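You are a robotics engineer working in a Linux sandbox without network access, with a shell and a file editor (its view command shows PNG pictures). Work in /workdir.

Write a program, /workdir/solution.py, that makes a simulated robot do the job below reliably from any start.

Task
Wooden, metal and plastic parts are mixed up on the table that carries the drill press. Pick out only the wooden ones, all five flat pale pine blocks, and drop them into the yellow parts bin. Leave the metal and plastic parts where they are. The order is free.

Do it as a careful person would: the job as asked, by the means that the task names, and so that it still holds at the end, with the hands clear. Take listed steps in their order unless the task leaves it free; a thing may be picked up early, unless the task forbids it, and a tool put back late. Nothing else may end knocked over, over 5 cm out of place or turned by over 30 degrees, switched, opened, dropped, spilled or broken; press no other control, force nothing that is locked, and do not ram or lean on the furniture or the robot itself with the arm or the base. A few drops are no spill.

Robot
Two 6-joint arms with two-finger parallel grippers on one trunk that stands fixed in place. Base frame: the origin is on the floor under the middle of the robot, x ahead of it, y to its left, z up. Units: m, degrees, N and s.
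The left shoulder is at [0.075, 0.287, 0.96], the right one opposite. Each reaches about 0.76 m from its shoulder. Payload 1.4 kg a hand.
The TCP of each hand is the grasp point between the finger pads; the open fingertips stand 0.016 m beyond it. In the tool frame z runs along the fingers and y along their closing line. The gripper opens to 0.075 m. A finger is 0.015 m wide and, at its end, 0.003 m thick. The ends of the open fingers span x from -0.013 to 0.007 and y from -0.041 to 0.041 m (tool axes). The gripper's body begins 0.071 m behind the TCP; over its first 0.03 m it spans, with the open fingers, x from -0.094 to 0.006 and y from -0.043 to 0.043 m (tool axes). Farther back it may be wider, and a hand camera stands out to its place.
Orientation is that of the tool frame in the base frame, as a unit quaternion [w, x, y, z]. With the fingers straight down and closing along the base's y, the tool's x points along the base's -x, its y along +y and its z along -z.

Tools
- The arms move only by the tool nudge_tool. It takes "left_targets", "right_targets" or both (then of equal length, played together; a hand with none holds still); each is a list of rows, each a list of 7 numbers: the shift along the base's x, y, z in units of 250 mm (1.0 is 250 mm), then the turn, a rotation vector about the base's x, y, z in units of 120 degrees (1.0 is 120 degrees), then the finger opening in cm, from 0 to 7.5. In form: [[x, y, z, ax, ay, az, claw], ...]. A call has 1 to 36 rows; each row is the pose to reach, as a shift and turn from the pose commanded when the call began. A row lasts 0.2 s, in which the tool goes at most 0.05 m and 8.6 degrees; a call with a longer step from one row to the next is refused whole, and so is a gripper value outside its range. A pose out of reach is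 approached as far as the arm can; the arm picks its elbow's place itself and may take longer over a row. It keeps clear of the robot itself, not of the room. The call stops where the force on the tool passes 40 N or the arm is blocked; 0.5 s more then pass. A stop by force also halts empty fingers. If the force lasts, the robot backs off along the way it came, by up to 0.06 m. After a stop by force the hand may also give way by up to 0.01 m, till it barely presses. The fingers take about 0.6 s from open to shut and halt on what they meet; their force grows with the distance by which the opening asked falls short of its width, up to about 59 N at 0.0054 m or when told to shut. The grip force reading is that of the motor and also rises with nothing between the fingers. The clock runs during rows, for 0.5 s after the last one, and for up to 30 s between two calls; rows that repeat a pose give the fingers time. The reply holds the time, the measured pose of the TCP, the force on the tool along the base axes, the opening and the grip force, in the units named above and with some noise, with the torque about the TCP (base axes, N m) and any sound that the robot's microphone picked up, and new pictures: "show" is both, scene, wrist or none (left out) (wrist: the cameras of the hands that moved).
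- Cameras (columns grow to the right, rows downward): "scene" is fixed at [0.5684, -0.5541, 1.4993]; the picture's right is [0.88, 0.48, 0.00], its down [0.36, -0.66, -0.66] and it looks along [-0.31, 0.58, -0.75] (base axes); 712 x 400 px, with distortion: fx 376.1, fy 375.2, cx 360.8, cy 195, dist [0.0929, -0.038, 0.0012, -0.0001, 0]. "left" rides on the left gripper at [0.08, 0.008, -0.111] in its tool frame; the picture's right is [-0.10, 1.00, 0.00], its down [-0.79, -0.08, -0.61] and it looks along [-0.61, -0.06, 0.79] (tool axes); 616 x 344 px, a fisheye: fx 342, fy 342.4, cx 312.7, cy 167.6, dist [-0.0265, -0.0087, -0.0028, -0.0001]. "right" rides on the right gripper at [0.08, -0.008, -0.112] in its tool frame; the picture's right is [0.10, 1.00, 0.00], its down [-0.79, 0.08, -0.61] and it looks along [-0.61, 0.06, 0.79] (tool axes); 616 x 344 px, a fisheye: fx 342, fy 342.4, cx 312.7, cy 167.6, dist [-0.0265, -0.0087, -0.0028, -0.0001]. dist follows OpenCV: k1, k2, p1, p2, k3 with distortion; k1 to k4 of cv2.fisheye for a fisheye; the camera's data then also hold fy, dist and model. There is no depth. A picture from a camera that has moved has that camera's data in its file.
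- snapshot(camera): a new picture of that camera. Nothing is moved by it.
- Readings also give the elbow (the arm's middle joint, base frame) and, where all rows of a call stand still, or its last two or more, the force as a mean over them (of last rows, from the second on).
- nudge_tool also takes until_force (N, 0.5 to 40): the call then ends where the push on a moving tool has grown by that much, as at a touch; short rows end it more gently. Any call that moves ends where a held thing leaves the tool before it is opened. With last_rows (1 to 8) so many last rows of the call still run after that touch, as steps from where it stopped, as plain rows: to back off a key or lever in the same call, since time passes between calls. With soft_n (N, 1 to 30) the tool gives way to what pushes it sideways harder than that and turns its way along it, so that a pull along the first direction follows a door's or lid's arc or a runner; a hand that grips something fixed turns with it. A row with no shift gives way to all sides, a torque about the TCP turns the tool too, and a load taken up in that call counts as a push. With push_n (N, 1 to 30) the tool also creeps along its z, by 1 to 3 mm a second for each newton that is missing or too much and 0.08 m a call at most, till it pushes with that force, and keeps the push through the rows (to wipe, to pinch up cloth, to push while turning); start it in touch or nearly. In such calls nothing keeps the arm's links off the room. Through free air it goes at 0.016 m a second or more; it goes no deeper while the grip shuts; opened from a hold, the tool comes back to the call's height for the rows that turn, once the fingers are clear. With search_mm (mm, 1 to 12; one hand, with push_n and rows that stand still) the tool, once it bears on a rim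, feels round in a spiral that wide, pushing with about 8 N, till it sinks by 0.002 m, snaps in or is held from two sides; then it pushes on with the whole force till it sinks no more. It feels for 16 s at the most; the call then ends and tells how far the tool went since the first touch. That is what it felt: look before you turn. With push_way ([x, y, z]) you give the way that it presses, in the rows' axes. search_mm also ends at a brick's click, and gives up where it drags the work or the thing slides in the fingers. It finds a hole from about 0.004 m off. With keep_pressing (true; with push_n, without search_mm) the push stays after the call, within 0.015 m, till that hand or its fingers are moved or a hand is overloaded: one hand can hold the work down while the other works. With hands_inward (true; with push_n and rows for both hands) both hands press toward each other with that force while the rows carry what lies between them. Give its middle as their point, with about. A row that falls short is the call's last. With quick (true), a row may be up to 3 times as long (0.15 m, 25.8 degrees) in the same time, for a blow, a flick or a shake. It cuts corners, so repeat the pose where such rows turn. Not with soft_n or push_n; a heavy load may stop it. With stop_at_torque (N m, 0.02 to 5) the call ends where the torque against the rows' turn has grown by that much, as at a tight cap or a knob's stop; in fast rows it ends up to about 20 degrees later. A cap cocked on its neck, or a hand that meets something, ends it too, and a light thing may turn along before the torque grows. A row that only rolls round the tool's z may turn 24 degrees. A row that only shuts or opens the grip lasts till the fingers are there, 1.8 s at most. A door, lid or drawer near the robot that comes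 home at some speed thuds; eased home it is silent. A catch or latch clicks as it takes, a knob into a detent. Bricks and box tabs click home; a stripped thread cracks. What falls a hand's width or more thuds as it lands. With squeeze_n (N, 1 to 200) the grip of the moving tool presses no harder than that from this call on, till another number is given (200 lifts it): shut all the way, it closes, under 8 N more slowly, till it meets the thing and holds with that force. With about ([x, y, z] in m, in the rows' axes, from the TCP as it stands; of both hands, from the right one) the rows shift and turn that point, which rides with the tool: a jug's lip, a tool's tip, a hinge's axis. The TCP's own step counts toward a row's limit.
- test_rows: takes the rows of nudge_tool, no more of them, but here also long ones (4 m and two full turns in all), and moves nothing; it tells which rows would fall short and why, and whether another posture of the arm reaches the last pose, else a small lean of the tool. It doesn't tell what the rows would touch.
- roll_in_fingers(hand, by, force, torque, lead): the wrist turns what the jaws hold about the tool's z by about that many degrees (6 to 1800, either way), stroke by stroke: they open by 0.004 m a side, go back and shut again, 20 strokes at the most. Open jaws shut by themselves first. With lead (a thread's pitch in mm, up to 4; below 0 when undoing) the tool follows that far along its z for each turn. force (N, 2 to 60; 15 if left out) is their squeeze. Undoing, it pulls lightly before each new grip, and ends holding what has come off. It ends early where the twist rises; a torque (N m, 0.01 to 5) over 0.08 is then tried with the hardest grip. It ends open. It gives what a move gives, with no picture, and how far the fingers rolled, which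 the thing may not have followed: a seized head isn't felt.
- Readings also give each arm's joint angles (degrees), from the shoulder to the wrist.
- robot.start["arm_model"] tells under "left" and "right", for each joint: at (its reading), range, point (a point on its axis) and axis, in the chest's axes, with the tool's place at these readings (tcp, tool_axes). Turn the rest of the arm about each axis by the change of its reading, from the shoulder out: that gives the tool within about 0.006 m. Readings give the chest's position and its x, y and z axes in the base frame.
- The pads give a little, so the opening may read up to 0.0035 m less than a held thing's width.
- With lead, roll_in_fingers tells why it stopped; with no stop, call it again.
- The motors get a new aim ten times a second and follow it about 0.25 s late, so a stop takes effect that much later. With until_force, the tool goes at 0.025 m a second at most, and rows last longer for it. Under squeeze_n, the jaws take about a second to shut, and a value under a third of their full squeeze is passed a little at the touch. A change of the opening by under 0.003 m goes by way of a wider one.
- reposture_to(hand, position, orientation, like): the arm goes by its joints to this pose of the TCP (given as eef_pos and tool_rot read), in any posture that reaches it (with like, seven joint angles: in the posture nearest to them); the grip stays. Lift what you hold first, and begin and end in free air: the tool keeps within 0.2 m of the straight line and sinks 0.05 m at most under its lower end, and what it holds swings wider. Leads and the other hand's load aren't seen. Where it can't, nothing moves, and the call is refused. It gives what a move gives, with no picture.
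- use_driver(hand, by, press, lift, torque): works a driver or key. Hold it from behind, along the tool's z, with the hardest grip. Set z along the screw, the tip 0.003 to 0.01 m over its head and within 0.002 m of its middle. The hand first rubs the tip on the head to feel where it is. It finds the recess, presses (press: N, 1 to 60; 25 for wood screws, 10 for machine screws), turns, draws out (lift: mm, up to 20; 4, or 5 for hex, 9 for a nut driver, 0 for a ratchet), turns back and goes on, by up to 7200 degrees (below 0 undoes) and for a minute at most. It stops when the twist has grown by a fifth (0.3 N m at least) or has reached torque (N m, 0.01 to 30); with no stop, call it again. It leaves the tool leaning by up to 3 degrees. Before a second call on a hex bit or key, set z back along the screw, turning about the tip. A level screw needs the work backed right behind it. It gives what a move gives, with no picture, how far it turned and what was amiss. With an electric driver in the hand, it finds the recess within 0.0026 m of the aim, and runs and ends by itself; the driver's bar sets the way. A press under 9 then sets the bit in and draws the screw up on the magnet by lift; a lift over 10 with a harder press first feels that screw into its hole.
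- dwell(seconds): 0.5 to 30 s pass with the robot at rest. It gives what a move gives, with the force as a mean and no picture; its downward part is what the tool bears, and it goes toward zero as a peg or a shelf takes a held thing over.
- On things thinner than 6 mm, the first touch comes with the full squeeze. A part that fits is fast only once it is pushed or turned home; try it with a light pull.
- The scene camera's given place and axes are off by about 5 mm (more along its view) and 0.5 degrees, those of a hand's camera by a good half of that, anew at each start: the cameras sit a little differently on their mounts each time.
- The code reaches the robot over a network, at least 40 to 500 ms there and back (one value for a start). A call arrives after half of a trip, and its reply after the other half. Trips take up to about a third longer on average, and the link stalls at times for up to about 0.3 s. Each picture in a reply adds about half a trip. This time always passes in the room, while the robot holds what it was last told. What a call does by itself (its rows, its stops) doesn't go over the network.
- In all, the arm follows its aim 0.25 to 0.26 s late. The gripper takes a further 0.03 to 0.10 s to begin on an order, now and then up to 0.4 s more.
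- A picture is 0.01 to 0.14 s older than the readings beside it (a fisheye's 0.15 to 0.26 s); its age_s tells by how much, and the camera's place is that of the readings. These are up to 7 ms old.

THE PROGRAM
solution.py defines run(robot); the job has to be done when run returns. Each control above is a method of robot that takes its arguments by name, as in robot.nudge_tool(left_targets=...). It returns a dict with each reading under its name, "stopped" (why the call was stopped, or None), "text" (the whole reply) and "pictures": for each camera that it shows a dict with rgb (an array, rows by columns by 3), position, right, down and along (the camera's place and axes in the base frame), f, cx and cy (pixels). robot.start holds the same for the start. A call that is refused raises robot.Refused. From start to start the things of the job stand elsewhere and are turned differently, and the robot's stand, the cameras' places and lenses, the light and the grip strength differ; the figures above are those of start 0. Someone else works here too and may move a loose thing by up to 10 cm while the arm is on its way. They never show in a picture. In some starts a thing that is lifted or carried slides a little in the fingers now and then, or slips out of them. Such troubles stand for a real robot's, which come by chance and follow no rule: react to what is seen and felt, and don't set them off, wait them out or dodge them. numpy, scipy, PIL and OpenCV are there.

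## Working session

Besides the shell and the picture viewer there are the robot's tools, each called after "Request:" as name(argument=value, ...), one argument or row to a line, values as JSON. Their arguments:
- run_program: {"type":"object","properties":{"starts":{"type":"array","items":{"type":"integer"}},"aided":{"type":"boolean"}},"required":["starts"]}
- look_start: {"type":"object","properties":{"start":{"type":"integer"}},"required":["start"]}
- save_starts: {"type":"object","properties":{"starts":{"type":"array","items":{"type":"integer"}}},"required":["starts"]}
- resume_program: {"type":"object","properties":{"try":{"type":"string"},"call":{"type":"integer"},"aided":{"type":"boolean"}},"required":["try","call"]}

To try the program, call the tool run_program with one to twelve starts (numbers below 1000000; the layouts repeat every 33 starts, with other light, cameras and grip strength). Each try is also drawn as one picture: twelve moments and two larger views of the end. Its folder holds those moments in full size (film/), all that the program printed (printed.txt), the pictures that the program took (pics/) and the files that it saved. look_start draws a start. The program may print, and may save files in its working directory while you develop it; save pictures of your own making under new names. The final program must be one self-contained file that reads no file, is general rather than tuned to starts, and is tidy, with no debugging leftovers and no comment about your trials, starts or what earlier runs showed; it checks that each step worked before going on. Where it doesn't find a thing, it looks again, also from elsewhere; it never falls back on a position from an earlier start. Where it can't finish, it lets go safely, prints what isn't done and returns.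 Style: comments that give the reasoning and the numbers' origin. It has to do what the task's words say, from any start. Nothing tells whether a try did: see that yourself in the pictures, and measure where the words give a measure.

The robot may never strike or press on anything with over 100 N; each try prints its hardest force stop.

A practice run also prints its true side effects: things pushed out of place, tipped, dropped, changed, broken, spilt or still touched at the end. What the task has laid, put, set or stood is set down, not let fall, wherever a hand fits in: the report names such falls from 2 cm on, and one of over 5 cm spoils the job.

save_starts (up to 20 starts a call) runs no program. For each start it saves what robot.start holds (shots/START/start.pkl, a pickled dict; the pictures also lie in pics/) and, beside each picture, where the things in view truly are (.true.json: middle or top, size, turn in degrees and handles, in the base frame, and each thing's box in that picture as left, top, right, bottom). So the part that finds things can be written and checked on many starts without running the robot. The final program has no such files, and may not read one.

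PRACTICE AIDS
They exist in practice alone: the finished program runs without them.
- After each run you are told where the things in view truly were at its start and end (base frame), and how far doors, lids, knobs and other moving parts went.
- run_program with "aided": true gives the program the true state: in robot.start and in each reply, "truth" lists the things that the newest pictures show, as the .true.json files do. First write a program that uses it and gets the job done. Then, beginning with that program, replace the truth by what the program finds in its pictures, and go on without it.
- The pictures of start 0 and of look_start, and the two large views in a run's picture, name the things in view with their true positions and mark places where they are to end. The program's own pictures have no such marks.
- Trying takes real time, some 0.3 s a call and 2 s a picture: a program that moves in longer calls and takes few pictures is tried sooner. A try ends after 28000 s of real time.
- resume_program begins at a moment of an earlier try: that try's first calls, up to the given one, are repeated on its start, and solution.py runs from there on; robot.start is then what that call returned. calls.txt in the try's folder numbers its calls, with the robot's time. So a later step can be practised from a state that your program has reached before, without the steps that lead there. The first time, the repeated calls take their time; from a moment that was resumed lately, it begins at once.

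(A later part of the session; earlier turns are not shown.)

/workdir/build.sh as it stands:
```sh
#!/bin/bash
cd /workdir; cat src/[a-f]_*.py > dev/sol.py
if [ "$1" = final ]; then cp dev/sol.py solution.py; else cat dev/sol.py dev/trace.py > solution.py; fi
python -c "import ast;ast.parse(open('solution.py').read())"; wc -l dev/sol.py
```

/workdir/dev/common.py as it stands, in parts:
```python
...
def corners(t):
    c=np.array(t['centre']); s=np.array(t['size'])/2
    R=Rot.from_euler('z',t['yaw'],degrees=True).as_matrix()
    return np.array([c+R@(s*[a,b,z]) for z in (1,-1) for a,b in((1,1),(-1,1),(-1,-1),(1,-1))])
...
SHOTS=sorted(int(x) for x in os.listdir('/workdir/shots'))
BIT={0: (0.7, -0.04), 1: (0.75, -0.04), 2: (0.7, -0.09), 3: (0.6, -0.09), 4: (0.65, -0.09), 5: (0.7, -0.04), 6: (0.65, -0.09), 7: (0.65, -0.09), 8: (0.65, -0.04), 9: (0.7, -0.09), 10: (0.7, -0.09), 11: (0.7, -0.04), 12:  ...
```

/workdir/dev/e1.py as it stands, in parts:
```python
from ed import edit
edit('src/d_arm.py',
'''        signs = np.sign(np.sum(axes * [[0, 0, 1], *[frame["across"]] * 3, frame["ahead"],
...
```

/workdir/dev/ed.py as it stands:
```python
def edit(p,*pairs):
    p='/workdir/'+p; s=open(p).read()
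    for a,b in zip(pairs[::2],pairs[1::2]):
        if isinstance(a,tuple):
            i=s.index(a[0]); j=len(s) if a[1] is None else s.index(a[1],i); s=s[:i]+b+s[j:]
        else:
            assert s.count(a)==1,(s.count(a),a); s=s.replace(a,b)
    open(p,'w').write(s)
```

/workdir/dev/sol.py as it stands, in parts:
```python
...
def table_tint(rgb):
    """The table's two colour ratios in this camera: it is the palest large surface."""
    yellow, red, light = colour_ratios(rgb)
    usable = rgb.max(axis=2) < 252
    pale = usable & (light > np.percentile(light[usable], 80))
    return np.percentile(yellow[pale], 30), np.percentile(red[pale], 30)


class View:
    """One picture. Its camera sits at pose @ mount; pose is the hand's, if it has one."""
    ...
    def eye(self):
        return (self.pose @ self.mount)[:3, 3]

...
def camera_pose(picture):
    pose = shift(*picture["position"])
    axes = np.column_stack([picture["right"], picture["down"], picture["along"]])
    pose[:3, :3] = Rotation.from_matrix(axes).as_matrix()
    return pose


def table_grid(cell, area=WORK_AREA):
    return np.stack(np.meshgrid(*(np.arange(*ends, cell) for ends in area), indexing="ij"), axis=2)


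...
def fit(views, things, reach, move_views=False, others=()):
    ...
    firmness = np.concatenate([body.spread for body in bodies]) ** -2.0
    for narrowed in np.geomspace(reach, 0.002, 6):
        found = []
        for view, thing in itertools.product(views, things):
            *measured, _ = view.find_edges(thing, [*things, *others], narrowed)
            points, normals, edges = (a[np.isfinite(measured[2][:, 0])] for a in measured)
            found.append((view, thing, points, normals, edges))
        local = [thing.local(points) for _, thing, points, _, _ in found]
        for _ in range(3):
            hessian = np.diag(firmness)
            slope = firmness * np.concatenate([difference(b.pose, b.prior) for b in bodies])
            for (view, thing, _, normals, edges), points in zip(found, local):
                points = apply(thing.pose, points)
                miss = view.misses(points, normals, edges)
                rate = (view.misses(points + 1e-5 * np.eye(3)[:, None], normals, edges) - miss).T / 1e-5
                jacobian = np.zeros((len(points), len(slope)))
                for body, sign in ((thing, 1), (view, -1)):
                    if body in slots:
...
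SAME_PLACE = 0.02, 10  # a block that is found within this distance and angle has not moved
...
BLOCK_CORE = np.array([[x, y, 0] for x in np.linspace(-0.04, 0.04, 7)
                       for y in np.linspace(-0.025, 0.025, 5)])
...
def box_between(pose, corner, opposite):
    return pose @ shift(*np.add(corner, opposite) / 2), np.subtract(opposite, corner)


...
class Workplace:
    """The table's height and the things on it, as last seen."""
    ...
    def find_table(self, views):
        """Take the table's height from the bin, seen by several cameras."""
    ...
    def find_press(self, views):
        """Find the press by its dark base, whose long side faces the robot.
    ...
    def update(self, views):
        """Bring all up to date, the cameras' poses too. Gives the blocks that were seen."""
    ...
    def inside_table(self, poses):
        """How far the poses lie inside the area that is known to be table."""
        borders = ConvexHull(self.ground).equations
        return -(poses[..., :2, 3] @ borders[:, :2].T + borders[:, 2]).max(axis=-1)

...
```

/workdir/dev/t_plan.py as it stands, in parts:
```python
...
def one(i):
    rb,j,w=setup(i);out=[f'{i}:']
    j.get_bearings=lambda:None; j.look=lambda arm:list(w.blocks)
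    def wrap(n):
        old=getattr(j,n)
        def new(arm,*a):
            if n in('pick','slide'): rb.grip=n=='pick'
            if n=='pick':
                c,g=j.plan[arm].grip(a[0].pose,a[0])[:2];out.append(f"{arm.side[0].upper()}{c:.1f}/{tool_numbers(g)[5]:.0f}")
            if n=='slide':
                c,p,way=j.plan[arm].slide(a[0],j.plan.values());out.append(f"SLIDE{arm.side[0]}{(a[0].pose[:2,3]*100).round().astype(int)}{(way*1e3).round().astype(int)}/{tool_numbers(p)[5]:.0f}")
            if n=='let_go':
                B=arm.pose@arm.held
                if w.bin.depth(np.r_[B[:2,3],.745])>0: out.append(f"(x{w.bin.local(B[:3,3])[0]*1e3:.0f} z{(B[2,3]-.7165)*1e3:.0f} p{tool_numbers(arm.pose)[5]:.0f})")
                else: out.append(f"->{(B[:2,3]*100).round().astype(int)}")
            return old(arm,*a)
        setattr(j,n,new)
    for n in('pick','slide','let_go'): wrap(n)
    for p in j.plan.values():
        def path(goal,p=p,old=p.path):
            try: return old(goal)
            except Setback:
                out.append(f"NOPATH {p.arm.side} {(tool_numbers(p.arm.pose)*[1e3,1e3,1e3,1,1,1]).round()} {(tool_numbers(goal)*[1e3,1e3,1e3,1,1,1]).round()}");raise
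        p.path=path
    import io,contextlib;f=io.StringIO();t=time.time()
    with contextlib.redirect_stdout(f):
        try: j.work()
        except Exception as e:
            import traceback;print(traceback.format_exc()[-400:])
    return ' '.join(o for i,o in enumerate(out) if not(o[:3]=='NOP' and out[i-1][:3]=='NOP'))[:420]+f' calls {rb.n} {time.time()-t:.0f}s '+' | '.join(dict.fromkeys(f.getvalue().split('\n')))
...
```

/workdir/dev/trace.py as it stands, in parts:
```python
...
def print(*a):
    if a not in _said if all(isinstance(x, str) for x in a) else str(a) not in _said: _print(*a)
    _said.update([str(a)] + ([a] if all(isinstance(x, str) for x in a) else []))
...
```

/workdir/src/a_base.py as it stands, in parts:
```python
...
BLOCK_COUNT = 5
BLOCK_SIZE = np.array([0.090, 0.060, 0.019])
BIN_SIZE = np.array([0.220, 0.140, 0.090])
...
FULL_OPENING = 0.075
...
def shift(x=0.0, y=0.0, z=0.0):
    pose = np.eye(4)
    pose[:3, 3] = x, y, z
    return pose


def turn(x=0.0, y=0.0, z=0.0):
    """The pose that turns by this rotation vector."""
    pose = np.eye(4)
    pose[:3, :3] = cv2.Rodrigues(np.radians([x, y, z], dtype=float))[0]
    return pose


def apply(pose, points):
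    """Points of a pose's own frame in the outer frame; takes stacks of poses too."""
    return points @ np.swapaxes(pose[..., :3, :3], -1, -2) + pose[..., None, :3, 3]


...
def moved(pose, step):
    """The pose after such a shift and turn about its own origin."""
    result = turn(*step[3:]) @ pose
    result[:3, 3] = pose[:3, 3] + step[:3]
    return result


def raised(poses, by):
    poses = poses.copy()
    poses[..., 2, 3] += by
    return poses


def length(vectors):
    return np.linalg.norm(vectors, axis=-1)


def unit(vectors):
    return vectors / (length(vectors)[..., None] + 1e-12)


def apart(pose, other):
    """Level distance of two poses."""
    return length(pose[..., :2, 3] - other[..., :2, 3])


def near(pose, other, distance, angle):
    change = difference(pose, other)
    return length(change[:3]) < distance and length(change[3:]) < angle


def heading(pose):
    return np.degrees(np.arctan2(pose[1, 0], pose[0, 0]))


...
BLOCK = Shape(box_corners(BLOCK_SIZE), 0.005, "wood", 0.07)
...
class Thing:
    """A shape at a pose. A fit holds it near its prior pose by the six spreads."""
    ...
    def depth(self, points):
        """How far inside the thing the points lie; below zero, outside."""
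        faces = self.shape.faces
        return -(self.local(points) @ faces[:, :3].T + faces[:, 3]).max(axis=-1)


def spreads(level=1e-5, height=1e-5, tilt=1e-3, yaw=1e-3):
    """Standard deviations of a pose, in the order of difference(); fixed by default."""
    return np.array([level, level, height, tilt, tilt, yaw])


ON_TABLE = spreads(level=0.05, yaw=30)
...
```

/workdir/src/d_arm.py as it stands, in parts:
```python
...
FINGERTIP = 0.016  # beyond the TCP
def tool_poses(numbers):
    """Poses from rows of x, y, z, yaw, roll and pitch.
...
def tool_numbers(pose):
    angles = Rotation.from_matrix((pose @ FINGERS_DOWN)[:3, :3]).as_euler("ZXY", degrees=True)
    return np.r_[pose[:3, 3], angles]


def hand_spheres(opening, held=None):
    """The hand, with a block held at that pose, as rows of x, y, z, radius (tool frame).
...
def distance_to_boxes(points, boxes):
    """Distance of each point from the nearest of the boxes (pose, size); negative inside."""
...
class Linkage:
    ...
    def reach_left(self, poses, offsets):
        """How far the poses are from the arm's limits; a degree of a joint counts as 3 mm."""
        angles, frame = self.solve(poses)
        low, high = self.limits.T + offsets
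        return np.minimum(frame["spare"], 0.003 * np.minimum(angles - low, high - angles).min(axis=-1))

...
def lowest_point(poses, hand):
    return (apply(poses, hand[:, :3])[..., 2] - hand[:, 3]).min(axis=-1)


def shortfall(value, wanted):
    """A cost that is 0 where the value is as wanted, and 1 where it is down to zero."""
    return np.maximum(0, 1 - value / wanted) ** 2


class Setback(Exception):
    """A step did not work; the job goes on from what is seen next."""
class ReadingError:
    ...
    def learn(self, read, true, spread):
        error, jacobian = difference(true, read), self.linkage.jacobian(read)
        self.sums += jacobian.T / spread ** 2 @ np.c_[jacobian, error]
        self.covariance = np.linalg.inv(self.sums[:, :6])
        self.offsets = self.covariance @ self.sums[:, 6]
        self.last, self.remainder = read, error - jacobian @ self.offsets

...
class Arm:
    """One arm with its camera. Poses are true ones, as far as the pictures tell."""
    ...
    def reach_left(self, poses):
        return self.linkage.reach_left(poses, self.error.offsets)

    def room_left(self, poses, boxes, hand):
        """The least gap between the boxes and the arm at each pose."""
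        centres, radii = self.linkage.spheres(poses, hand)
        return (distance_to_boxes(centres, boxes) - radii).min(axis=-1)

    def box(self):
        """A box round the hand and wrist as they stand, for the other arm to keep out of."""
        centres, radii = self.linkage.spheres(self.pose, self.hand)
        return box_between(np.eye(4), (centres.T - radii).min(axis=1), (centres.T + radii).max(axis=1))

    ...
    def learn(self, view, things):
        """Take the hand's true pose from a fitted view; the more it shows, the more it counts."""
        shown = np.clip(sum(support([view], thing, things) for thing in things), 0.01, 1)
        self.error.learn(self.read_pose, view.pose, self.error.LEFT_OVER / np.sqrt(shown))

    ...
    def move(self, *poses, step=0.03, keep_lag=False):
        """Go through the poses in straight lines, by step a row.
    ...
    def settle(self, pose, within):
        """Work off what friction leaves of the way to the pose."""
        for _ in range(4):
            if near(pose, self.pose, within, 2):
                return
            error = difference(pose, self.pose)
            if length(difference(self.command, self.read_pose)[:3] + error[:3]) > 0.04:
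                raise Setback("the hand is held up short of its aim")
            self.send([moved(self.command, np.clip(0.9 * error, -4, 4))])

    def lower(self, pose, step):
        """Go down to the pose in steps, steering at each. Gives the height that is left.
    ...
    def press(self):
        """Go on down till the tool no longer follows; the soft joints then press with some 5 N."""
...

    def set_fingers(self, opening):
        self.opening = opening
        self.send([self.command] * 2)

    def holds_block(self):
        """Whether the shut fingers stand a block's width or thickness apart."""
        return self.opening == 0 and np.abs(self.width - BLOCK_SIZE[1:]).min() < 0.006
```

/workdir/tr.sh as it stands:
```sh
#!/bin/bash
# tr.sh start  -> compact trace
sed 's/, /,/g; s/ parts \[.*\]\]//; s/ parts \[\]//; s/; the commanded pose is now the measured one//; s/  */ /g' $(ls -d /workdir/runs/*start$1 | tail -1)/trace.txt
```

```bash
cd /workdir; sed -i 's/3: (0.6, -0.09)/3: (0.65, -0.09)/' dev/common.py; cat > src/e_plan.py <<'E'


# ------------------------------------------------------------------- planning

PAD = np.array([-0.003, 0, 0.009])  # the middle of what the pads cover of a flat block's side
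TIP_CLEARANCE = 0.002  # over the table, in a grip
HOVER = 0.036          # over a grip: the fingertips then clear the block by 19 mm
LET_GO = 0.010         # how much wider than a block the fingers open to let it go
SLIDE_LOSS = 0.014     # how much less a slid block moves than the yielding arm reads
BIN_FLOOR = 0.004      # over the table
STACK_PLACES = (-0.053, 0.046)  # along the bin, from its middle: two blocks end to end
DECK = box_between(np.eye(4), (-0.2, -0.45, 0), (0.19, 0.45, 0.87))  # the robot's own
BARRED = 1000          # the least cost of a path that cannot be taken


def combinations(*values):
    """One array for each argument; together they hold every combination of the values."""
    return np.array(list(itertools.product(*values))).T


def poses_with(point, places, yaw, roll, pitch):
    """Tool poses at these angles that bring a point of the tool frame to the places."""
    poses = tool_poses(np.column_stack(np.broadcast_arrays(0, 0, 0, yaw, roll, pitch)))
    poses[:, :3, 3] = places - poses[:, :3, :3] @ point
    return poses


def cheapest(options, costs):
    """The least cost and its option. The cost is infinite if none will do."""
    if len(costs) == 0:
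        return np.inf, None
    return np.min(costs), options[np.argmin(costs)]


class Planner:
    """Chooses poses and paths for one arm by trying many against the workplace.

    A pose that costs under 1 is an easy one; from 2 on it is tight.
    """

    def __init__(self, arm, other_arm, place):
        self.arm, self.other_arm, self.place = arm, other_arm, place
        self.failures = []  # tool poses at which a step has failed

    def costs(self, stages, hand, without=None):
        """For each option, what its tightest stage lacks in reach and room.

        Poses are kept 20 mm clear of things and 40 mm inside the arm's reach if that
        can be had. With under 3 and 8 mm, about the arm's error, they are ruled out.
        A first stage like one that has failed costs more, so another way is tried.
        """
        stages = np.array(stages)
        reach = self.arm.reach_left(stages).min(axis=0)
        room = np.zeros(len(reach))
        room[reach > 0.008] = self.arm.room_left(
            stages[:, reach > 0.008], self.place.boxes(without) + [DECK], hand).min(axis=0)
        costs = 2 * shortfall(reach, 0.04) + 2 * shortfall(room, 0.02)
        for failed in self.failures:
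            costs += (apart(stages[0], failed) < 0.03) & (stages[0, :, :3, 0] @ failed[:3, 0] > 0.97)
        return np.where(room > 0.003, costs, np.inf)

    def grip(self, pose, without, thorough=True):
        """Cost and pose of the best grip across the width or thickness of a block at pose.

        The hand may lean sideways by 7 degrees to get away from something; the
        higher fingertip then still covers 9 mm of a flat block's side.
        """
        hand = hand_spheres(FULL_OPENING)
        choices = ((24, 12, 0, -12, -24, -36), (-0.022, 0, 0.022), (-7, 0, 7)) if thorough else (
            (0, -12, -24, -36), (0,), (0,))
        side, pitch, offset, lean = combinations((-1, 1), *choices)
        x, y, z = np.outer(min(pose[:3, 1], pose[:3, 2], key=lambda axis: abs(axis[2])), side)
        poses = poses_with(PAD, pose[:3, 3] + np.outer(offset, pose[:3, 0]),
                           np.degrees(np.arctan2(-x, y)), np.degrees(np.arcsin(z)) + lean, pitch)
        poses = raised(poses, np.maximum(0, self.place.table + TIP_CLEARANCE - lowest_point(poses, hand)))
        costs = self.costs([poses, raised(poses, HOVER)], hand, without)
        return cheapest(poses, costs + ((pitch + 12) / 45) ** 2 + (offset / 0.04) ** 2 + abs(lean) / 20)

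    def lookout(self, pose):
        """A pose over and behind this one, from where the camera sees its surroundings."""
        up, back, inward = combinations((0.10, 0.075, 0.05), (0.02, 0), (0, 0.03, 0.06, 0.09))
        poses = pose @ [shift(x, 0, -z) for x, z in zip(back, up)]
        poses[:, 2, 3] = pose[2, 3] + up
        poses[:, :2, 3] += np.outer(inward, unit(self.arm.linkage.root[:2] - pose[:2, 3]))
        costs = self.costs(np.linspace(poses, raised(pose, HOVER), 4, endpoint=False), self.arm.hand)
        cost, best = cheapest(poses, costs + 5 * (inward - up - back))
        return best if cost < np.inf else raised(pose, HOVER)

    def over_rim(self, poses):
        """The poses lifted till the hand and its block clear the bin's rim by 25 mm."""
        clear = self.place.table + BIN_SIZE[2] + 0.025
        poses = raised(poses, np.maximum(0, clear - lowest_point(poses, self.arm.hand)))
        poses[..., :2, 3] += 0.3 * (self.place.bin.pose[:2, 3] - poses[..., :2, 3])
        return poses

    def release(self, stack, height):
        """Cost and pose for letting the held block go just over a stack of that height."""
        held, bin_pose = self.arm.held, self.place.bin.pose
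        inward, yaw, pitch, gap = combinations((0, 0.008, 0.02, 0.035), (-12, 0, 12, 168, 180, 192),
                                               np.arange(-42, 20, 6), (0.005, 0.014, 0.026, 0.04))
        along = STACK_PLACES[stack] - np.sign(STACK_PLACES[stack]) * inward
        poses = poses_with(held[:3, 3], bin_pose[:3, 3] + np.outer(along, bin_pose[:3, 0]),
                           heading(bin_pose) + yaw, 0, pitch)
        top = self.place.table + BIN_FLOOR + height
        hand = hand_spheres(self.arm.width + LET_GO, held)
        poses = raised(poses, top + gap - lowest_point(poses, hand))
        fall = (poses @ held)[:, 2, 3] - top - BLOCK_SIZE[2] / 2
        costs = self.costs(np.linspace(poses, self.over_rim(poses), 3), hand, self.place.bin)
        return cheapest(poses, costs + (fall / 0.04) ** 2 + inward / 0.008)

    def hand_over(self, taker):
        """Cost and pose for laying the held block where the taker's arm can grip it best."""
        place, start = self.place, self.arm.pose @ self.arm.held
        spots = np.array([shift(x, y, place.table + BLOCK_SIZE[2] / 2 + 0.001)
                          for x, y in table_grid(0.02).reshape(-1, 2)])
        spots = spots[place.inside_table(spots) > 0.035]
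        spots = (spots[:, None] @ [turn(z=yaw) for yaw in range(0, 360, 20)]).reshape(-1, 4, 4)
        gaps = distance_to_boxes(apply(spots, BLOCK_CORE), place.boxes()).min(axis=1)
        spots = spots[gaps > 0.012]
        poses = spots @ np.linalg.inv(self.arm.held)
        costs = self.costs([poses, raised(poses, HOVER)], hand_spheres(FULL_OPENING, self.arm.held))
        costs += length(spots[:, :2, 0] - start[:2, 0]) ** 2 / 6
        costs += 2 * apart(spots, start) + shortfall(place.inside_table(spots), 0.07)
        best = np.inf, None
        for i in np.argsort(costs):
            if costs[i] < best[0]:
                cost = costs[i] + 2 * min(3, taker.grip(spots[i], None, thorough=False)[0])
                best = min(best, (cost, poses[i]), key=first)
        return best

    def slide(self, block, grippers):
        """Cost, pose on the block's top and way for sliding it to where it can be gripped.

        Only the pads at the very fingertips hold the wood better than the table
        does, so the hand leans by 15 degrees at most.
        """
        place, hand = self.place, hand_spheres(0)
        x, y, yaw, pitch = combinations((-0.028, 0, 0.028), (-0.013, 0, 0.013),
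                                        np.arange(-160, 161, 20), (-15, 0, 15))
        spots = apply(block.pose, np.c_[x, y, np.full(len(x), BLOCK_SIZE[2] / 2)])
        poses = poses_with([0, 0, FINGERTIP], spots, yaw, 0, pitch)
        touches = self.costs([poses, raised(poses, HOVER)], hand, block)
        touches += (pitch / 40) ** 2 + (yaw / 300) ** 2 + 5 * abs(x) + 10 * abs(y)
        poses, touches = poses[np.argsort(touches)[:40]], np.sort(touches)[:40]
        best = np.inf, None, None
        for distance, angle in itertools.product((0.02, 0.035, 0.05, 0.07), range(0, 360, 30)):
            way = distance * (block.pose @ turn(z=angle))[:2, 0]
            track = np.linspace(block.pose, shift(*way + SLIDE_LOSS / 2 * unit(way)) @ block.pose, 6)
            gaps = distance_to_boxes(apply(track, BLOCK_CORE), place.boxes(block)).min(axis=1)
            if gaps.min() > min(gaps[0] - 0.001, 0.007) and place.inside_table(track[-1]) > 0.025:
                cost, pose = cheapest(poses, touches + self.costs([shift(*way) @ poses], hand, block))
                cost += 10 * distance + shortfall(gaps[-1], 0.02)
                if cost < best[0]:
                    cost += min(plan.grip(shift(*way) @ block.pose, block)[0] for plan in grippers)
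                    best = min(best, (cost, pose, way), key=first)
        return best

    def fall_risk(self, poses):
        """How much harm it would do if the held block slipped out at these tool poses.

        It is safest low over the bare table, away from things and from the table's edge.
        """
        blocks, place = poses @ self.arm.held, self.place
        height = blocks[..., 2, 3] - place.table
        gap = distance_to_boxes(raised(blocks, -height)[..., :3, 3], place.boxes(place.bin))
        return 30 * height * (1 + 2 * shortfall(gap, 0.05) + 4 * shortfall(place.inside_table(blocks), 0.04))

    def route_costs(self, routes):
        """The cost of each route, a list of tool numbers: its length, more so where it is tight."""
        arm = self.arm
        poses = tool_poses(np.linspace(routes[:, :-1], routes[:, 1:], 12, axis=2))
        boxes = self.place.boxes() + [DECK, self.other_arm.box(),
                                      box_between(np.eye(4), (0, -1, 0), (1, 1, self.place.table))]
        rate, costs = 1 if arm.held is None else 1 + self.fall_risk(poses), 0
        for margin in arm.room_left(poses, boxes, arm.hand), arm.reach_left(poses):
            rate = rate + 30 * shortfall(margin, 0.025)
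            # A hand that stands in a tight spot must be allowed to leave it.
            least, needed = margin.min(axis=(1, 2)), min(margin[0, 0, 0] - 0.002, 0)
            costs = costs + shortfall(least, 0.02) + (least < needed) * BARRED * (1 + needed - least)
        legs = length(np.diff(routes, axis=1) * np.repeat([1, 0.002], 3))
        return costs + np.sum(legs * rate.mean(axis=2), axis=1)

    def path(self, goal):
        """Poses that lead to the goal.

        The best of the plain routes (up and in toward the robot, across, down)
        is bettered by ever smaller random changes to its three corners.
        """
        height, lean, *inward = combinations(self.place.table + np.array([0, 0.08, 0.13, 0.18]),
                                             (0, -20), (0, 0.04, 0.1), (0, 0.04, 0.1))
        routes = np.tile(np.repeat([tool_numbers(self.arm.pose), tool_numbers(goal)], (3, 2), axis=0),
                         (len(height), 1, 1))
        bends = routes[:, 1::2]
        bends[..., 2] = np.maximum(bends[..., 2], height[:, None])
        bends[..., 5] += lean[:, None]
        bends[..., :2] += np.transpose(inward)[..., None] * unit(self.arm.linkage.root[:2] - bends[..., :2])
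        routes[:, 2] = bends.mean(axis=1)
        cost, route = cheapest(routes, self.route_costs(routes))
        chance = np.random.default_rng(0)
        for scale in np.geomspace(1, 0.3, 10 if cost > 1 else 0):
            changes = chance.normal(size=(40, 3, 6)) * (chance.random((40, 3, 6)) < 0.25)
            routes = route + scale * np.pad(changes, [(1, 0), (1, 1), (0, 0)]) * [0.03, 0.03, 0.03, 30, 0, 15]
            cost, route = cheapest(routes, self.route_costs(routes))
        if cost > BARRED:
            raise Setback("there is no free path")
        return tool_poses(route[1:][np.r_[length(np.diff(route, axis=0))[:3] > 1e-6, True]])
E
cat > src/f_job.py <<'E'


# -------------------------------------------------------------------- the job

MOST_STEPS = 60  # a block takes two to five steps; the rest is for setbacks
# For the left hand, mirrored for the right: x, y, height over the table, yaw and pitch.
# None reaches farther out than the hands do at the start. The first is the place of rest.
LOOKOUTS = [(0.27, 0.41, 0.30, 0, 0), (0.33, 0.20, 0.28, -25, -28), (0.26, 0.12, 0.30, 0, 5),
            (0.28, 0.30, 0.28, -50, 0), (0.26, 0.00, 0.30, -20, -10), (0.27, 0.27, 0.28, 0, 5)]


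class Job:
    def __init__(self, robot):
        self.robot, self.place = robot, Workplace()
        self.arms = left, right = Arm(robot, "left"), Arm(robot, "right")
        self.plan = {left: Planner(left, right, self.place), right: Planner(right, left, self.place)}
        self.scene_tint = table_tint(robot.start["pictures"]["scene"]["rgb"])
        self.stacks = [0, 0]  # how many blocks lie at the bin's two places

    @property
    def unaccounted(self):
        return BLOCK_COUNT - sum(self.stacks) - len(self.place.blocks)

    @property
    def filler(self):
        """The arm nearer the bin."""
        return min(self.arms, key=lambda arm: length(arm.linkage.root - self.place.bin.pose[:3, 3]))

    def scene_view(self, picture=None):
        if picture is None:
            picture = self.robot.snapshot(camera="scene")["pictures"]["scene"]
        return View(picture, self.scene_tint, camera_pose(picture), spreads(0.008, 0.012, 0.5, 0.5))

    def look(self, arm):
        view = arm.view()
        if self.place.press is None:
            self.place.update([view])
            self.place.find_press([view])
        seen = self.place.update([view])
        arm.learn(view, self.place.things)
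        return seen

    def look_at(self, arm, block):
        """The block as the arm's camera shows it now."""
        for seen in self.look(arm):
            if near(seen.pose, block.pose, *SAME_PLACE):
                return seen
        raise Setback("a block is no longer where it was")

    def lookout(self, arm, number):
        x, y, height, yaw, pitch = LOOKOUTS[number]
        side = np.sign(arm.linkage.root[1])
        return tool_poses([x, side * y, self.place.table + height, side * yaw, 0, pitch])

    def travel(self, arm, goal, within=None):
        """Go to the goal, with the other arm out of the way."""
        self.rest(self.plan[arm].other_arm)
        arm.move(*self.plan[arm].path(goal))
        if within is not None:
            arm.settle(goal, within)

    def rest(self, arm):
        goal = self.lookout(arm, 0)
        if not near(goal, arm.pose, 0.04, 20):
            arm.move(*self.plan[arm].path(goal))

    def get_bearings(self):
        pictures = self.robot.start["pictures"]
        views = [arm.view(pictures[arm.side]) for arm in self.arms] + [self.scene_view(pictures["scene"])]
        self.place.find_table(views)
        self.place.update(views)
        for arm, view in zip(self.arms, views):
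            arm.learn(view, self.place.things)

    def search(self):
        """Look from one place after another till the press and all the blocks are found."""
        for number, arm in itertools.product(range(1, len(LOOKOUTS)), self.arms[::-1]):
            self.travel(arm, self.lookout(arm, number))
            self.look(arm)
            if self.place.press is not None and self.unaccounted <= 0:
                return

    def pick(self, arm, block):
        plan = self.plan[arm]
        grip = plan.grip(block.pose, block)[1]
        held = np.linalg.inv(grip) @ block.pose
        self.travel(arm, plan.lookout(grip))
        for _ in range(5):
            block = self.look_at(arm, block)
            grip = block.pose @ np.linalg.inv(held)
            if arm.room_left(grip, self.place.boxes(block), arm.hand) < 0:
                raise Setback("no room to grip the block")
            if near(raised(grip, HOVER), arm.pose, 0.008, 4):
                break
            self.travel(arm, raised(grip, HOVER), within=0.004)
        else:
            raise Setback("the hand does not come to rest over the block")
        arm.lower(raised(grip, 0.02), 0.01)
        if arm.lower(grip, 0.008) > 0.008:
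            raise Setback("a finger stands on something")
        arm.set_fingers(0)
        if not arm.holds_block():
            raise Setback("the fingers missed the block")
        self.place.blocks.remove(block)
        arm.held = squared_up(held)
        arm.move(raised(grip, HOVER), step=0.015)
        self.look(arm)

    def let_go(self, arm, away):
        if not arm.holds_block():
            raise Setback("the block has slipped out")
        arm.held = None
        arm.set_fingers(min(FULL_OPENING, arm.width + LET_GO))
        arm.move(away, step=0.02)
        arm.set_fingers(FULL_OPENING)

    def store(self, arm):
        plan = self.plan[arm]
        for looks in range(5):
            options = [(*plan.release(stack, count * BLOCK_SIZE[2]), stack)
                       for stack, count in enumerate(self.stacks)]
            cost, release, stack = min(options, key=lambda o: o[0] + 3 * self.stacks[o[2]] + 1.5 * o[2])
            if cost == np.inf:
                raise Setback("no way into the bin")
            above = plan.over_rim(release)
            if looks and near(above, arm.pose, 0.025, 15):
                break
            self.travel(arm, above, within=0.004)
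            self.look(arm)
        else:
            raise Setback("the hand does not come to rest over the bin")
        arm.settle(above, 0.004)
        if arm.lower(release, 0.02) > 0.03:
            raise Setback("the block has met the bin's rim")
        self.let_go(arm, above)
        self.stacks[stack] += 1
        self.look(arm)

    def hand_over(self, arm):
        plan = self.plan[arm]
        cost, pose = plan.hand_over(self.plan[self.filler])
        if cost == np.inf:
            raise Setback("no free place that both arms reach")
        self.travel(arm, raised(pose, HOVER), within=0.004)
        arm.lower(pose, 0.012)
        block = Thing(BLOCK, pose @ arm.held, ON_TABLE)
        self.let_go(arm, raised(pose, HOVER))
        self.place.blocks.append(block)
        self.look(arm)

    def slide(self, arm, block):
        plan = self.plan[arm]
        pose = plan.slide(block, self.plan.values())[1]
        self.travel(arm, plan.lookout(pose))
        block = self.look_at(arm, block)
        cost, pose, way = plan.slide(block, self.plan.values())
        if cost == np.inf:
            raise Setback("no room to slide the block")
        arm.set_fingers(0)
        self.travel(arm, raised(pose, 0.025), within=0.004)
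        arm.lower(raised(pose, 0.004), 0.01)
        arm.press()
        arm.drag(way + SLIDE_LOSS * unit(way))
        arm.move(raised(arm.pose, HOVER))
        block.pose = shift(*way) @ block.pose
        self.travel(arm, plan.lookout(shift(*way) @ pose))
        arm.set_fingers(FULL_OPENING)
        self.look(arm)

    def next_step(self):
        for arm in self.arms:
            if arm.held is not None:
                return self.store(arm) if arm is self.filler else self.hand_over(arm)
        blocks = sorted(self.place.blocks, key=lambda block: apart(block.pose, self.place.bin.pose))
        best = np.inf, None, None, None
        for step, block, arm in itertools.product((self.pick, self.slide), blocks, self.arms):
            cost = 8 * apart(block.pose, self.place.bin.pose) + 1.0 * (step == self.slide or arm is not self.filler)
            if cost < best[0]:
                plan = self.plan[arm]
                cost += (plan.grip(block.pose, block) if step == self.pick else plan.slide(block, self.plan.values()))[0]
                best = min(best, (cost, step, arm, block), key=first)
        cost, step, arm, block = best
        if cost == np.inf:
            raise Setback("no block can be reached")
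        return step(arm, block)

    def recover(self):
        for arm in self.arms:
            if arm.held is not None and not arm.holds_block():
                arm.held = None
            if arm.held is None and arm.opening == 0:
                arm.set_fingers(min(FULL_OPENING, arm.width + LET_GO))
            if self.place.bin.depth(arm.pose[:3, 3] - [0, 0, 0.03]) > 0:
                arm.move(self.plan[arm].over_rim(arm.pose))
            elif lowest_point(arm.pose, arm.hand) < self.place.table + 0.025:
                arm.move(raised(arm.pose, HOVER))
            if arm.held is None and arm.opening < FULL_OPENING:
                arm.set_fingers(FULL_OPENING)

    def work(self):
        self.get_bearings()
        self.search()
        for _ in range(MOST_STEPS):
            try:
                if all(arm.held is None for arm in self.arms) and not self.place.blocks:
                    self.search()
                    if not self.place.blocks:
                        break
                self.next_step()
            except Setback as reason:
                print("Setback:", reason)
                self.recover()
        for arm in self.arms:
            self.rest(arm)
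        print("in the bin:", self.stacks)


def run(robot):
    Job(robot).work()
E
cat > dev/e2.py <<'E'
from ed import edit
edit('src/d_arm.py','''        for _ in range(4):
            height''','''        for _ in range(3):
            height''','''    def set_fingers(self''','''    def drag(self, way):
        """Go this level way slowly, steering five times, and keep pressing down as before."""
        start = self.pose
        for share in (0.25, 0.5, 0.75, 1, 1):
            aim = shift(*share * way, self.pose[2, 3] - start[2, 3]) @ start
            self.move(aim, step=0.006, keep_lag=True)

    def set_fingers(self''','''def shortfall(''','''def squared_up(held):
    """The pose, in the tool frame, that a block takes as the pads shut on it."""
    across = held[:3, np.abs(held[1, :3]).argmax()]
    return moved(held, np.r_[0, -held[1, 3], 0, np.degrees(np.cross(across, across.round()))])


def shortfall(''')
edit('dev/t_plan.py',"j.get_bearings=lambda:None;","Arm.press=lambda a:None;j.get_bearings=lambda:None;",'''/{tool_numbers(g)[5]:.0f}")''','''/{tool_numbers(g)[5]:.0f}{'*'*int(abs(tool_numbers(g)[4])>1)}")''')
E
cd dev; python e2.py; ../build.sh; export OPENBLAS_NUM_THREADS=1; python t_plan.py
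```

```text
1455 dev/sol.py
0: L0.2/-0 (x-53 z2 p-0) L0.5/-12 (x46 z2 p-12) L0.5/-36 (x-53 z51 p12) R0.1/-24 ->[43 -4] L0.0/-12 (x46 z30 p-12) R0.0/-12 ->[43 -4] L0.0/-12 (x-53 z40 p-12) calls 134 5s in the bin: [3, 2] | 
1: L0.4/-0 (x-53 z11 p-12) L1.0/-24 (x46 z19 p-0) R0.3/12 ->[47 -8] L0.1/-24 (x-53 z21 p-24) R0.1/-24 ->[47 -8] L0.1/-24 (x46 z38 p-0) SLIDEr[ 39 -19][ 32 -15]/-0 R0.1/-12 ->[47 -6] L0.1/-24 (x-53 z40 p-24) calls 168 6s in the bin: [3, 2] | 
2: L0.2/-0 (x-53 z2 p-0) L0.7/-24 (x46 z20 p-12) R0.1/-0 ->[ 41 -12] L0.1/-24 (x-53 z21 p-24) SLIDEr[53 -7][-70  -7]/15 L0.7/12* (x46 z38 p-12) R0.0/-12 ->[43 -4] L0.0/-12 (x-53 z40 p-12) calls 150 6s in the bin: [3, 2] | 
3: SLIDEl[33  2][ 18 -30]/-0 L0.1/-12 (x-53 z2 p-12) L0.7/-12 (x46 z2 p-12) L0.8/-36* (x-53 z51 p12) SLIDEl[46 -2][-48  14]/-0 L0.1/-0 (x46 z26 p-6) R0.0/-12 ->[ 37 -10] L0.0/-12 (x-53 z40 p-12) calls 144 7s in the bin: [3, 2] | 
4: SLIDEr[36  0][ 16 -31]/-0 L0.2/-12 (x-53 z2 p-12) L0.7/-24 (x46 z11 p-24) R0.8/-36 ->[41 -6] L0.0/-12 (x-53 z21 p-12) R0.7/-36 ->[41 -6] L0.0/-12 (x46 z43 p-30) R0.0/-12 ->[39 -8] L0.0/-12 (x-53 z40 p-12) calls 166 6s in the bin: [3, 2] | 
5: L0.4/-0 (x-53 z2 p-0) L0.9/-12* (x46 z16 p-6) L0.5/-12 (x-53 z21 p-12) R0.3/-36 ->[43 -2] L0.0/-12 (x46 z30 p-12) R0.0/-12 ->[43 -4] L0.0/-12 (x-53 z40 p-12) calls 133 5s in the bin: [3, 2] | 
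6: L0.4/-0 (x-53 z7 p6) L0.3/-36 (x46 z19 p-12) L0.6/-24* (x-53 z49 p18) L0.6/-36 (x46 z30 p-24) R0.3/-36 ->[39 -8] L0.0/-12 (x-53 z45 p-6) calls 116 4s in the bin: [3, 2] | 
7: L0.4/-0 (x-53 z11 p-12) L0.6/-36 (x46 z19 p-12) L1.0/-24 (x-53 z21 p-24) SLIDEr[ 47 -25][-30 -18]/-0 R0.0/-12 ->[39 -8] L0.0/-12 (x46 z30 p-12) SLIDEr[ 32 -29][20  0]/-0 R0.1/-0 ->[ 37 -10] L0.0/-12 (x-53 z40 p-12) calls 162 6s in the bin: [3, 2] | 
8: L0.4/-0 (x-53 z11 p-12) L0.3/12 (x46 z2 p12) L0.1/-24 (x-53 z21 p-24) R0.2/-24 ->[37 -8] L0.0/-12 (x46 z34 p6) R0.3/12 ->[37 -8] L0.0/-12 (x-53 z40 p-12) calls 135 5s in the bin: [3, 2] | 
9: L1.1/-12* (x-53 z7 p-18) R0.5/-0 ->[41 -6] L0.4/-12 (x46 z20 p-0) L1.1/-36 (x-53 z21 p-36) R0.0/-12 ->[ 43 -12] L0.1/-24 (x46 z38 p-0) R0.3/12 ->[ 43 -12] L0.1/-24 (x-53 z40 p-24) calls 153 6s in the bin: [3, 2] | 
10: SLIDEr[39 -3][ -1 -20]/-0 L0.5/-12* (x-53 z7 p-18) R0.0/-12 ->[41 -8] L0.1/-24 (x46 z19 p-0) R0.0/-12 ->[ 43 -10] L0.1/-24 (x-53 z21 p-24) R0.0/-12 ->[ 43 -10] L0.1/-24 (x46 z38 p-0) SLIDEr[54 -9][-69 -11]/15 R0.3/-36 ->[41 -8] L0.1/-24 (x-53 z40 p-24) calls 201 7s in the bin: [3, 2] | 
11: L0.8/-0* (x-53 z2 p-0) L0.5/-36 (x46 z11 p-24) L0.8/-24 (x-53 z21 p-24) R0.0/-12 ->[45 -2] L0.0/-12 (x46 z26 p-18) R0.2/-24 ->[45 -2] L0.0/-12 (x-53 z40 p-12) calls 135 5s in the bin: [3, 2] | 
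12: L0.1/-24 (x-53 z2 p-24) L0.8/-24 (x46 z23 p-24) SLIDEr[51 -4][-17 -11]/15 L0.6/-24* (x-53 z21 p-24) R0.0/-12 ->[43 -4] L0.0/-12 (x46 z30 p-24) SLIDEr[ 55 -16][-17 -11]/15 R0.4/12 ->[43 -4] L0.0/-12 (x-53 z40 p-12) calls 165 6s in the bin: [3, 2] | 
13: L0.2/-0 (x-53 z2 p-0) L0.7/-24 (x46 z7 p-18) SLIDEr[53 -3][-62  33]/15 L0.3/-0 (x-53 z21 p-0) R0.3/-36 ->[43 -4] L0.0/-12 (x46 z26 p-18) R0.0/-12 ->[ 43 -12] L0.1/-24 (x-53 z40 p-24) calls 151 6s in the bin: [3, 2] | 
14: L0.7/-36* (x-53 z7 p-30) L0.5/-12 (x46 z2 p-12) SLIDEl[38  6][ 33 -37]/-0 L0.1/-24 (x-53 z21 p-24) L1.1/-36* (x46 z35 p-30) R0.0/-12 ->[43 -4] L0.0/-12 (x-53 z40 p-12) calls 129 5s in the bin: [3, 2] | 
15: L0.3/-36 (x-53 z27 p-0) L1.2/-12* (x46 z2 p-12) L0.9/-36* (x-53 z21 p-36) R0.0/-12 ->[47 -6] L0.1/-24 (x46 z26 p-18) SLIDEr[ 57 -12][-18 -47]/15 R0.3/-36 ->[47 -8] L0.1/-24 (x-53 z40 p-24) calls 150 6s in the bin: [3, 2] | 
16: L1.3/-24* (x-53 z2 p-24) L0.8/-24 (x46 z20 p-12) L1.9/-36* (x-53 z21 p-36) R0.0/-12 ->[47 -2] L0.1/-24 (x46 z26 p-18) SLIDEr[ 56 -10][-48  15]/15 L0.3/-36 (x-53 z65 p-0) calls 131 5s in the bin: [3, 2] | 
17: L0.4/-12* (x-53 z2 p-12) L0.3/-36 (x46 z19 p-12) L0.7/-24 (x-53 z26 p-18) L1.2/-36* (x46 z35 p-30) R0.0/-12 ->[ 41 -12] L0.1/-24 (x-53 z65 p12) calls 115 5s in the bin: [3, 2] | 
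18: L0.8/-0 (x-53 z2 p-0) L0.3/-36 (x46 z11 p-24) SLIDEr[51 -4][-29 -40]/-0 L0.1/-24 (x-53 z21 p-24) R0.0/-12 ->[ 43 -10] L0.1/-24 (x46 z30 p-24) SLIDEr[ 55 -26][-20   1]/-0 R0.1/-24 ->[ 43 -12] L0.1/-24 (x-53 z40 p-24) calls 165 6s in the bin: [3, 2] | 
19: L0.3/-36 (x-53 z7 p-30) L1.2/-0* (x46 z16 p-6) SLIDEr[ 46 -13][-20   0]/-0 L0.3/-36 (x-53 z21 p-36) R0.3/-36 ->[43 -4] L0.0/-12 (x46 z30 p-12) R0.0/-12 ->[ 41 -12] L0.1/-24 (x-53 z40 p-24) calls 149 6s in the bin: [3, 2] | 
```

```bash
cd /workdir; for s in 99 103 104 133; do echo $s $(./tr.sh $s | grep -E "^[A-Z]|look" | awk '/^STORE/{s=1;next} /^[A-Z]/{if(s)print last; s=0} /look/{last=$2} END{if(s)print last}' | tr '\n' ','); done
```

```text
99 7,12,17,27,37,
103 7,18,25,35,45,
104 7,14,24,34,44,
133 7,21,31,39,48,58,
```

```bash
cd /workdir/dev; export OPENBLAS_NUM_THREADS=1; python rep.py old t99:7,17,37 t103:7,25,45 t133:7,31,58 t104:6,14,44
```

```text
(no output)
```

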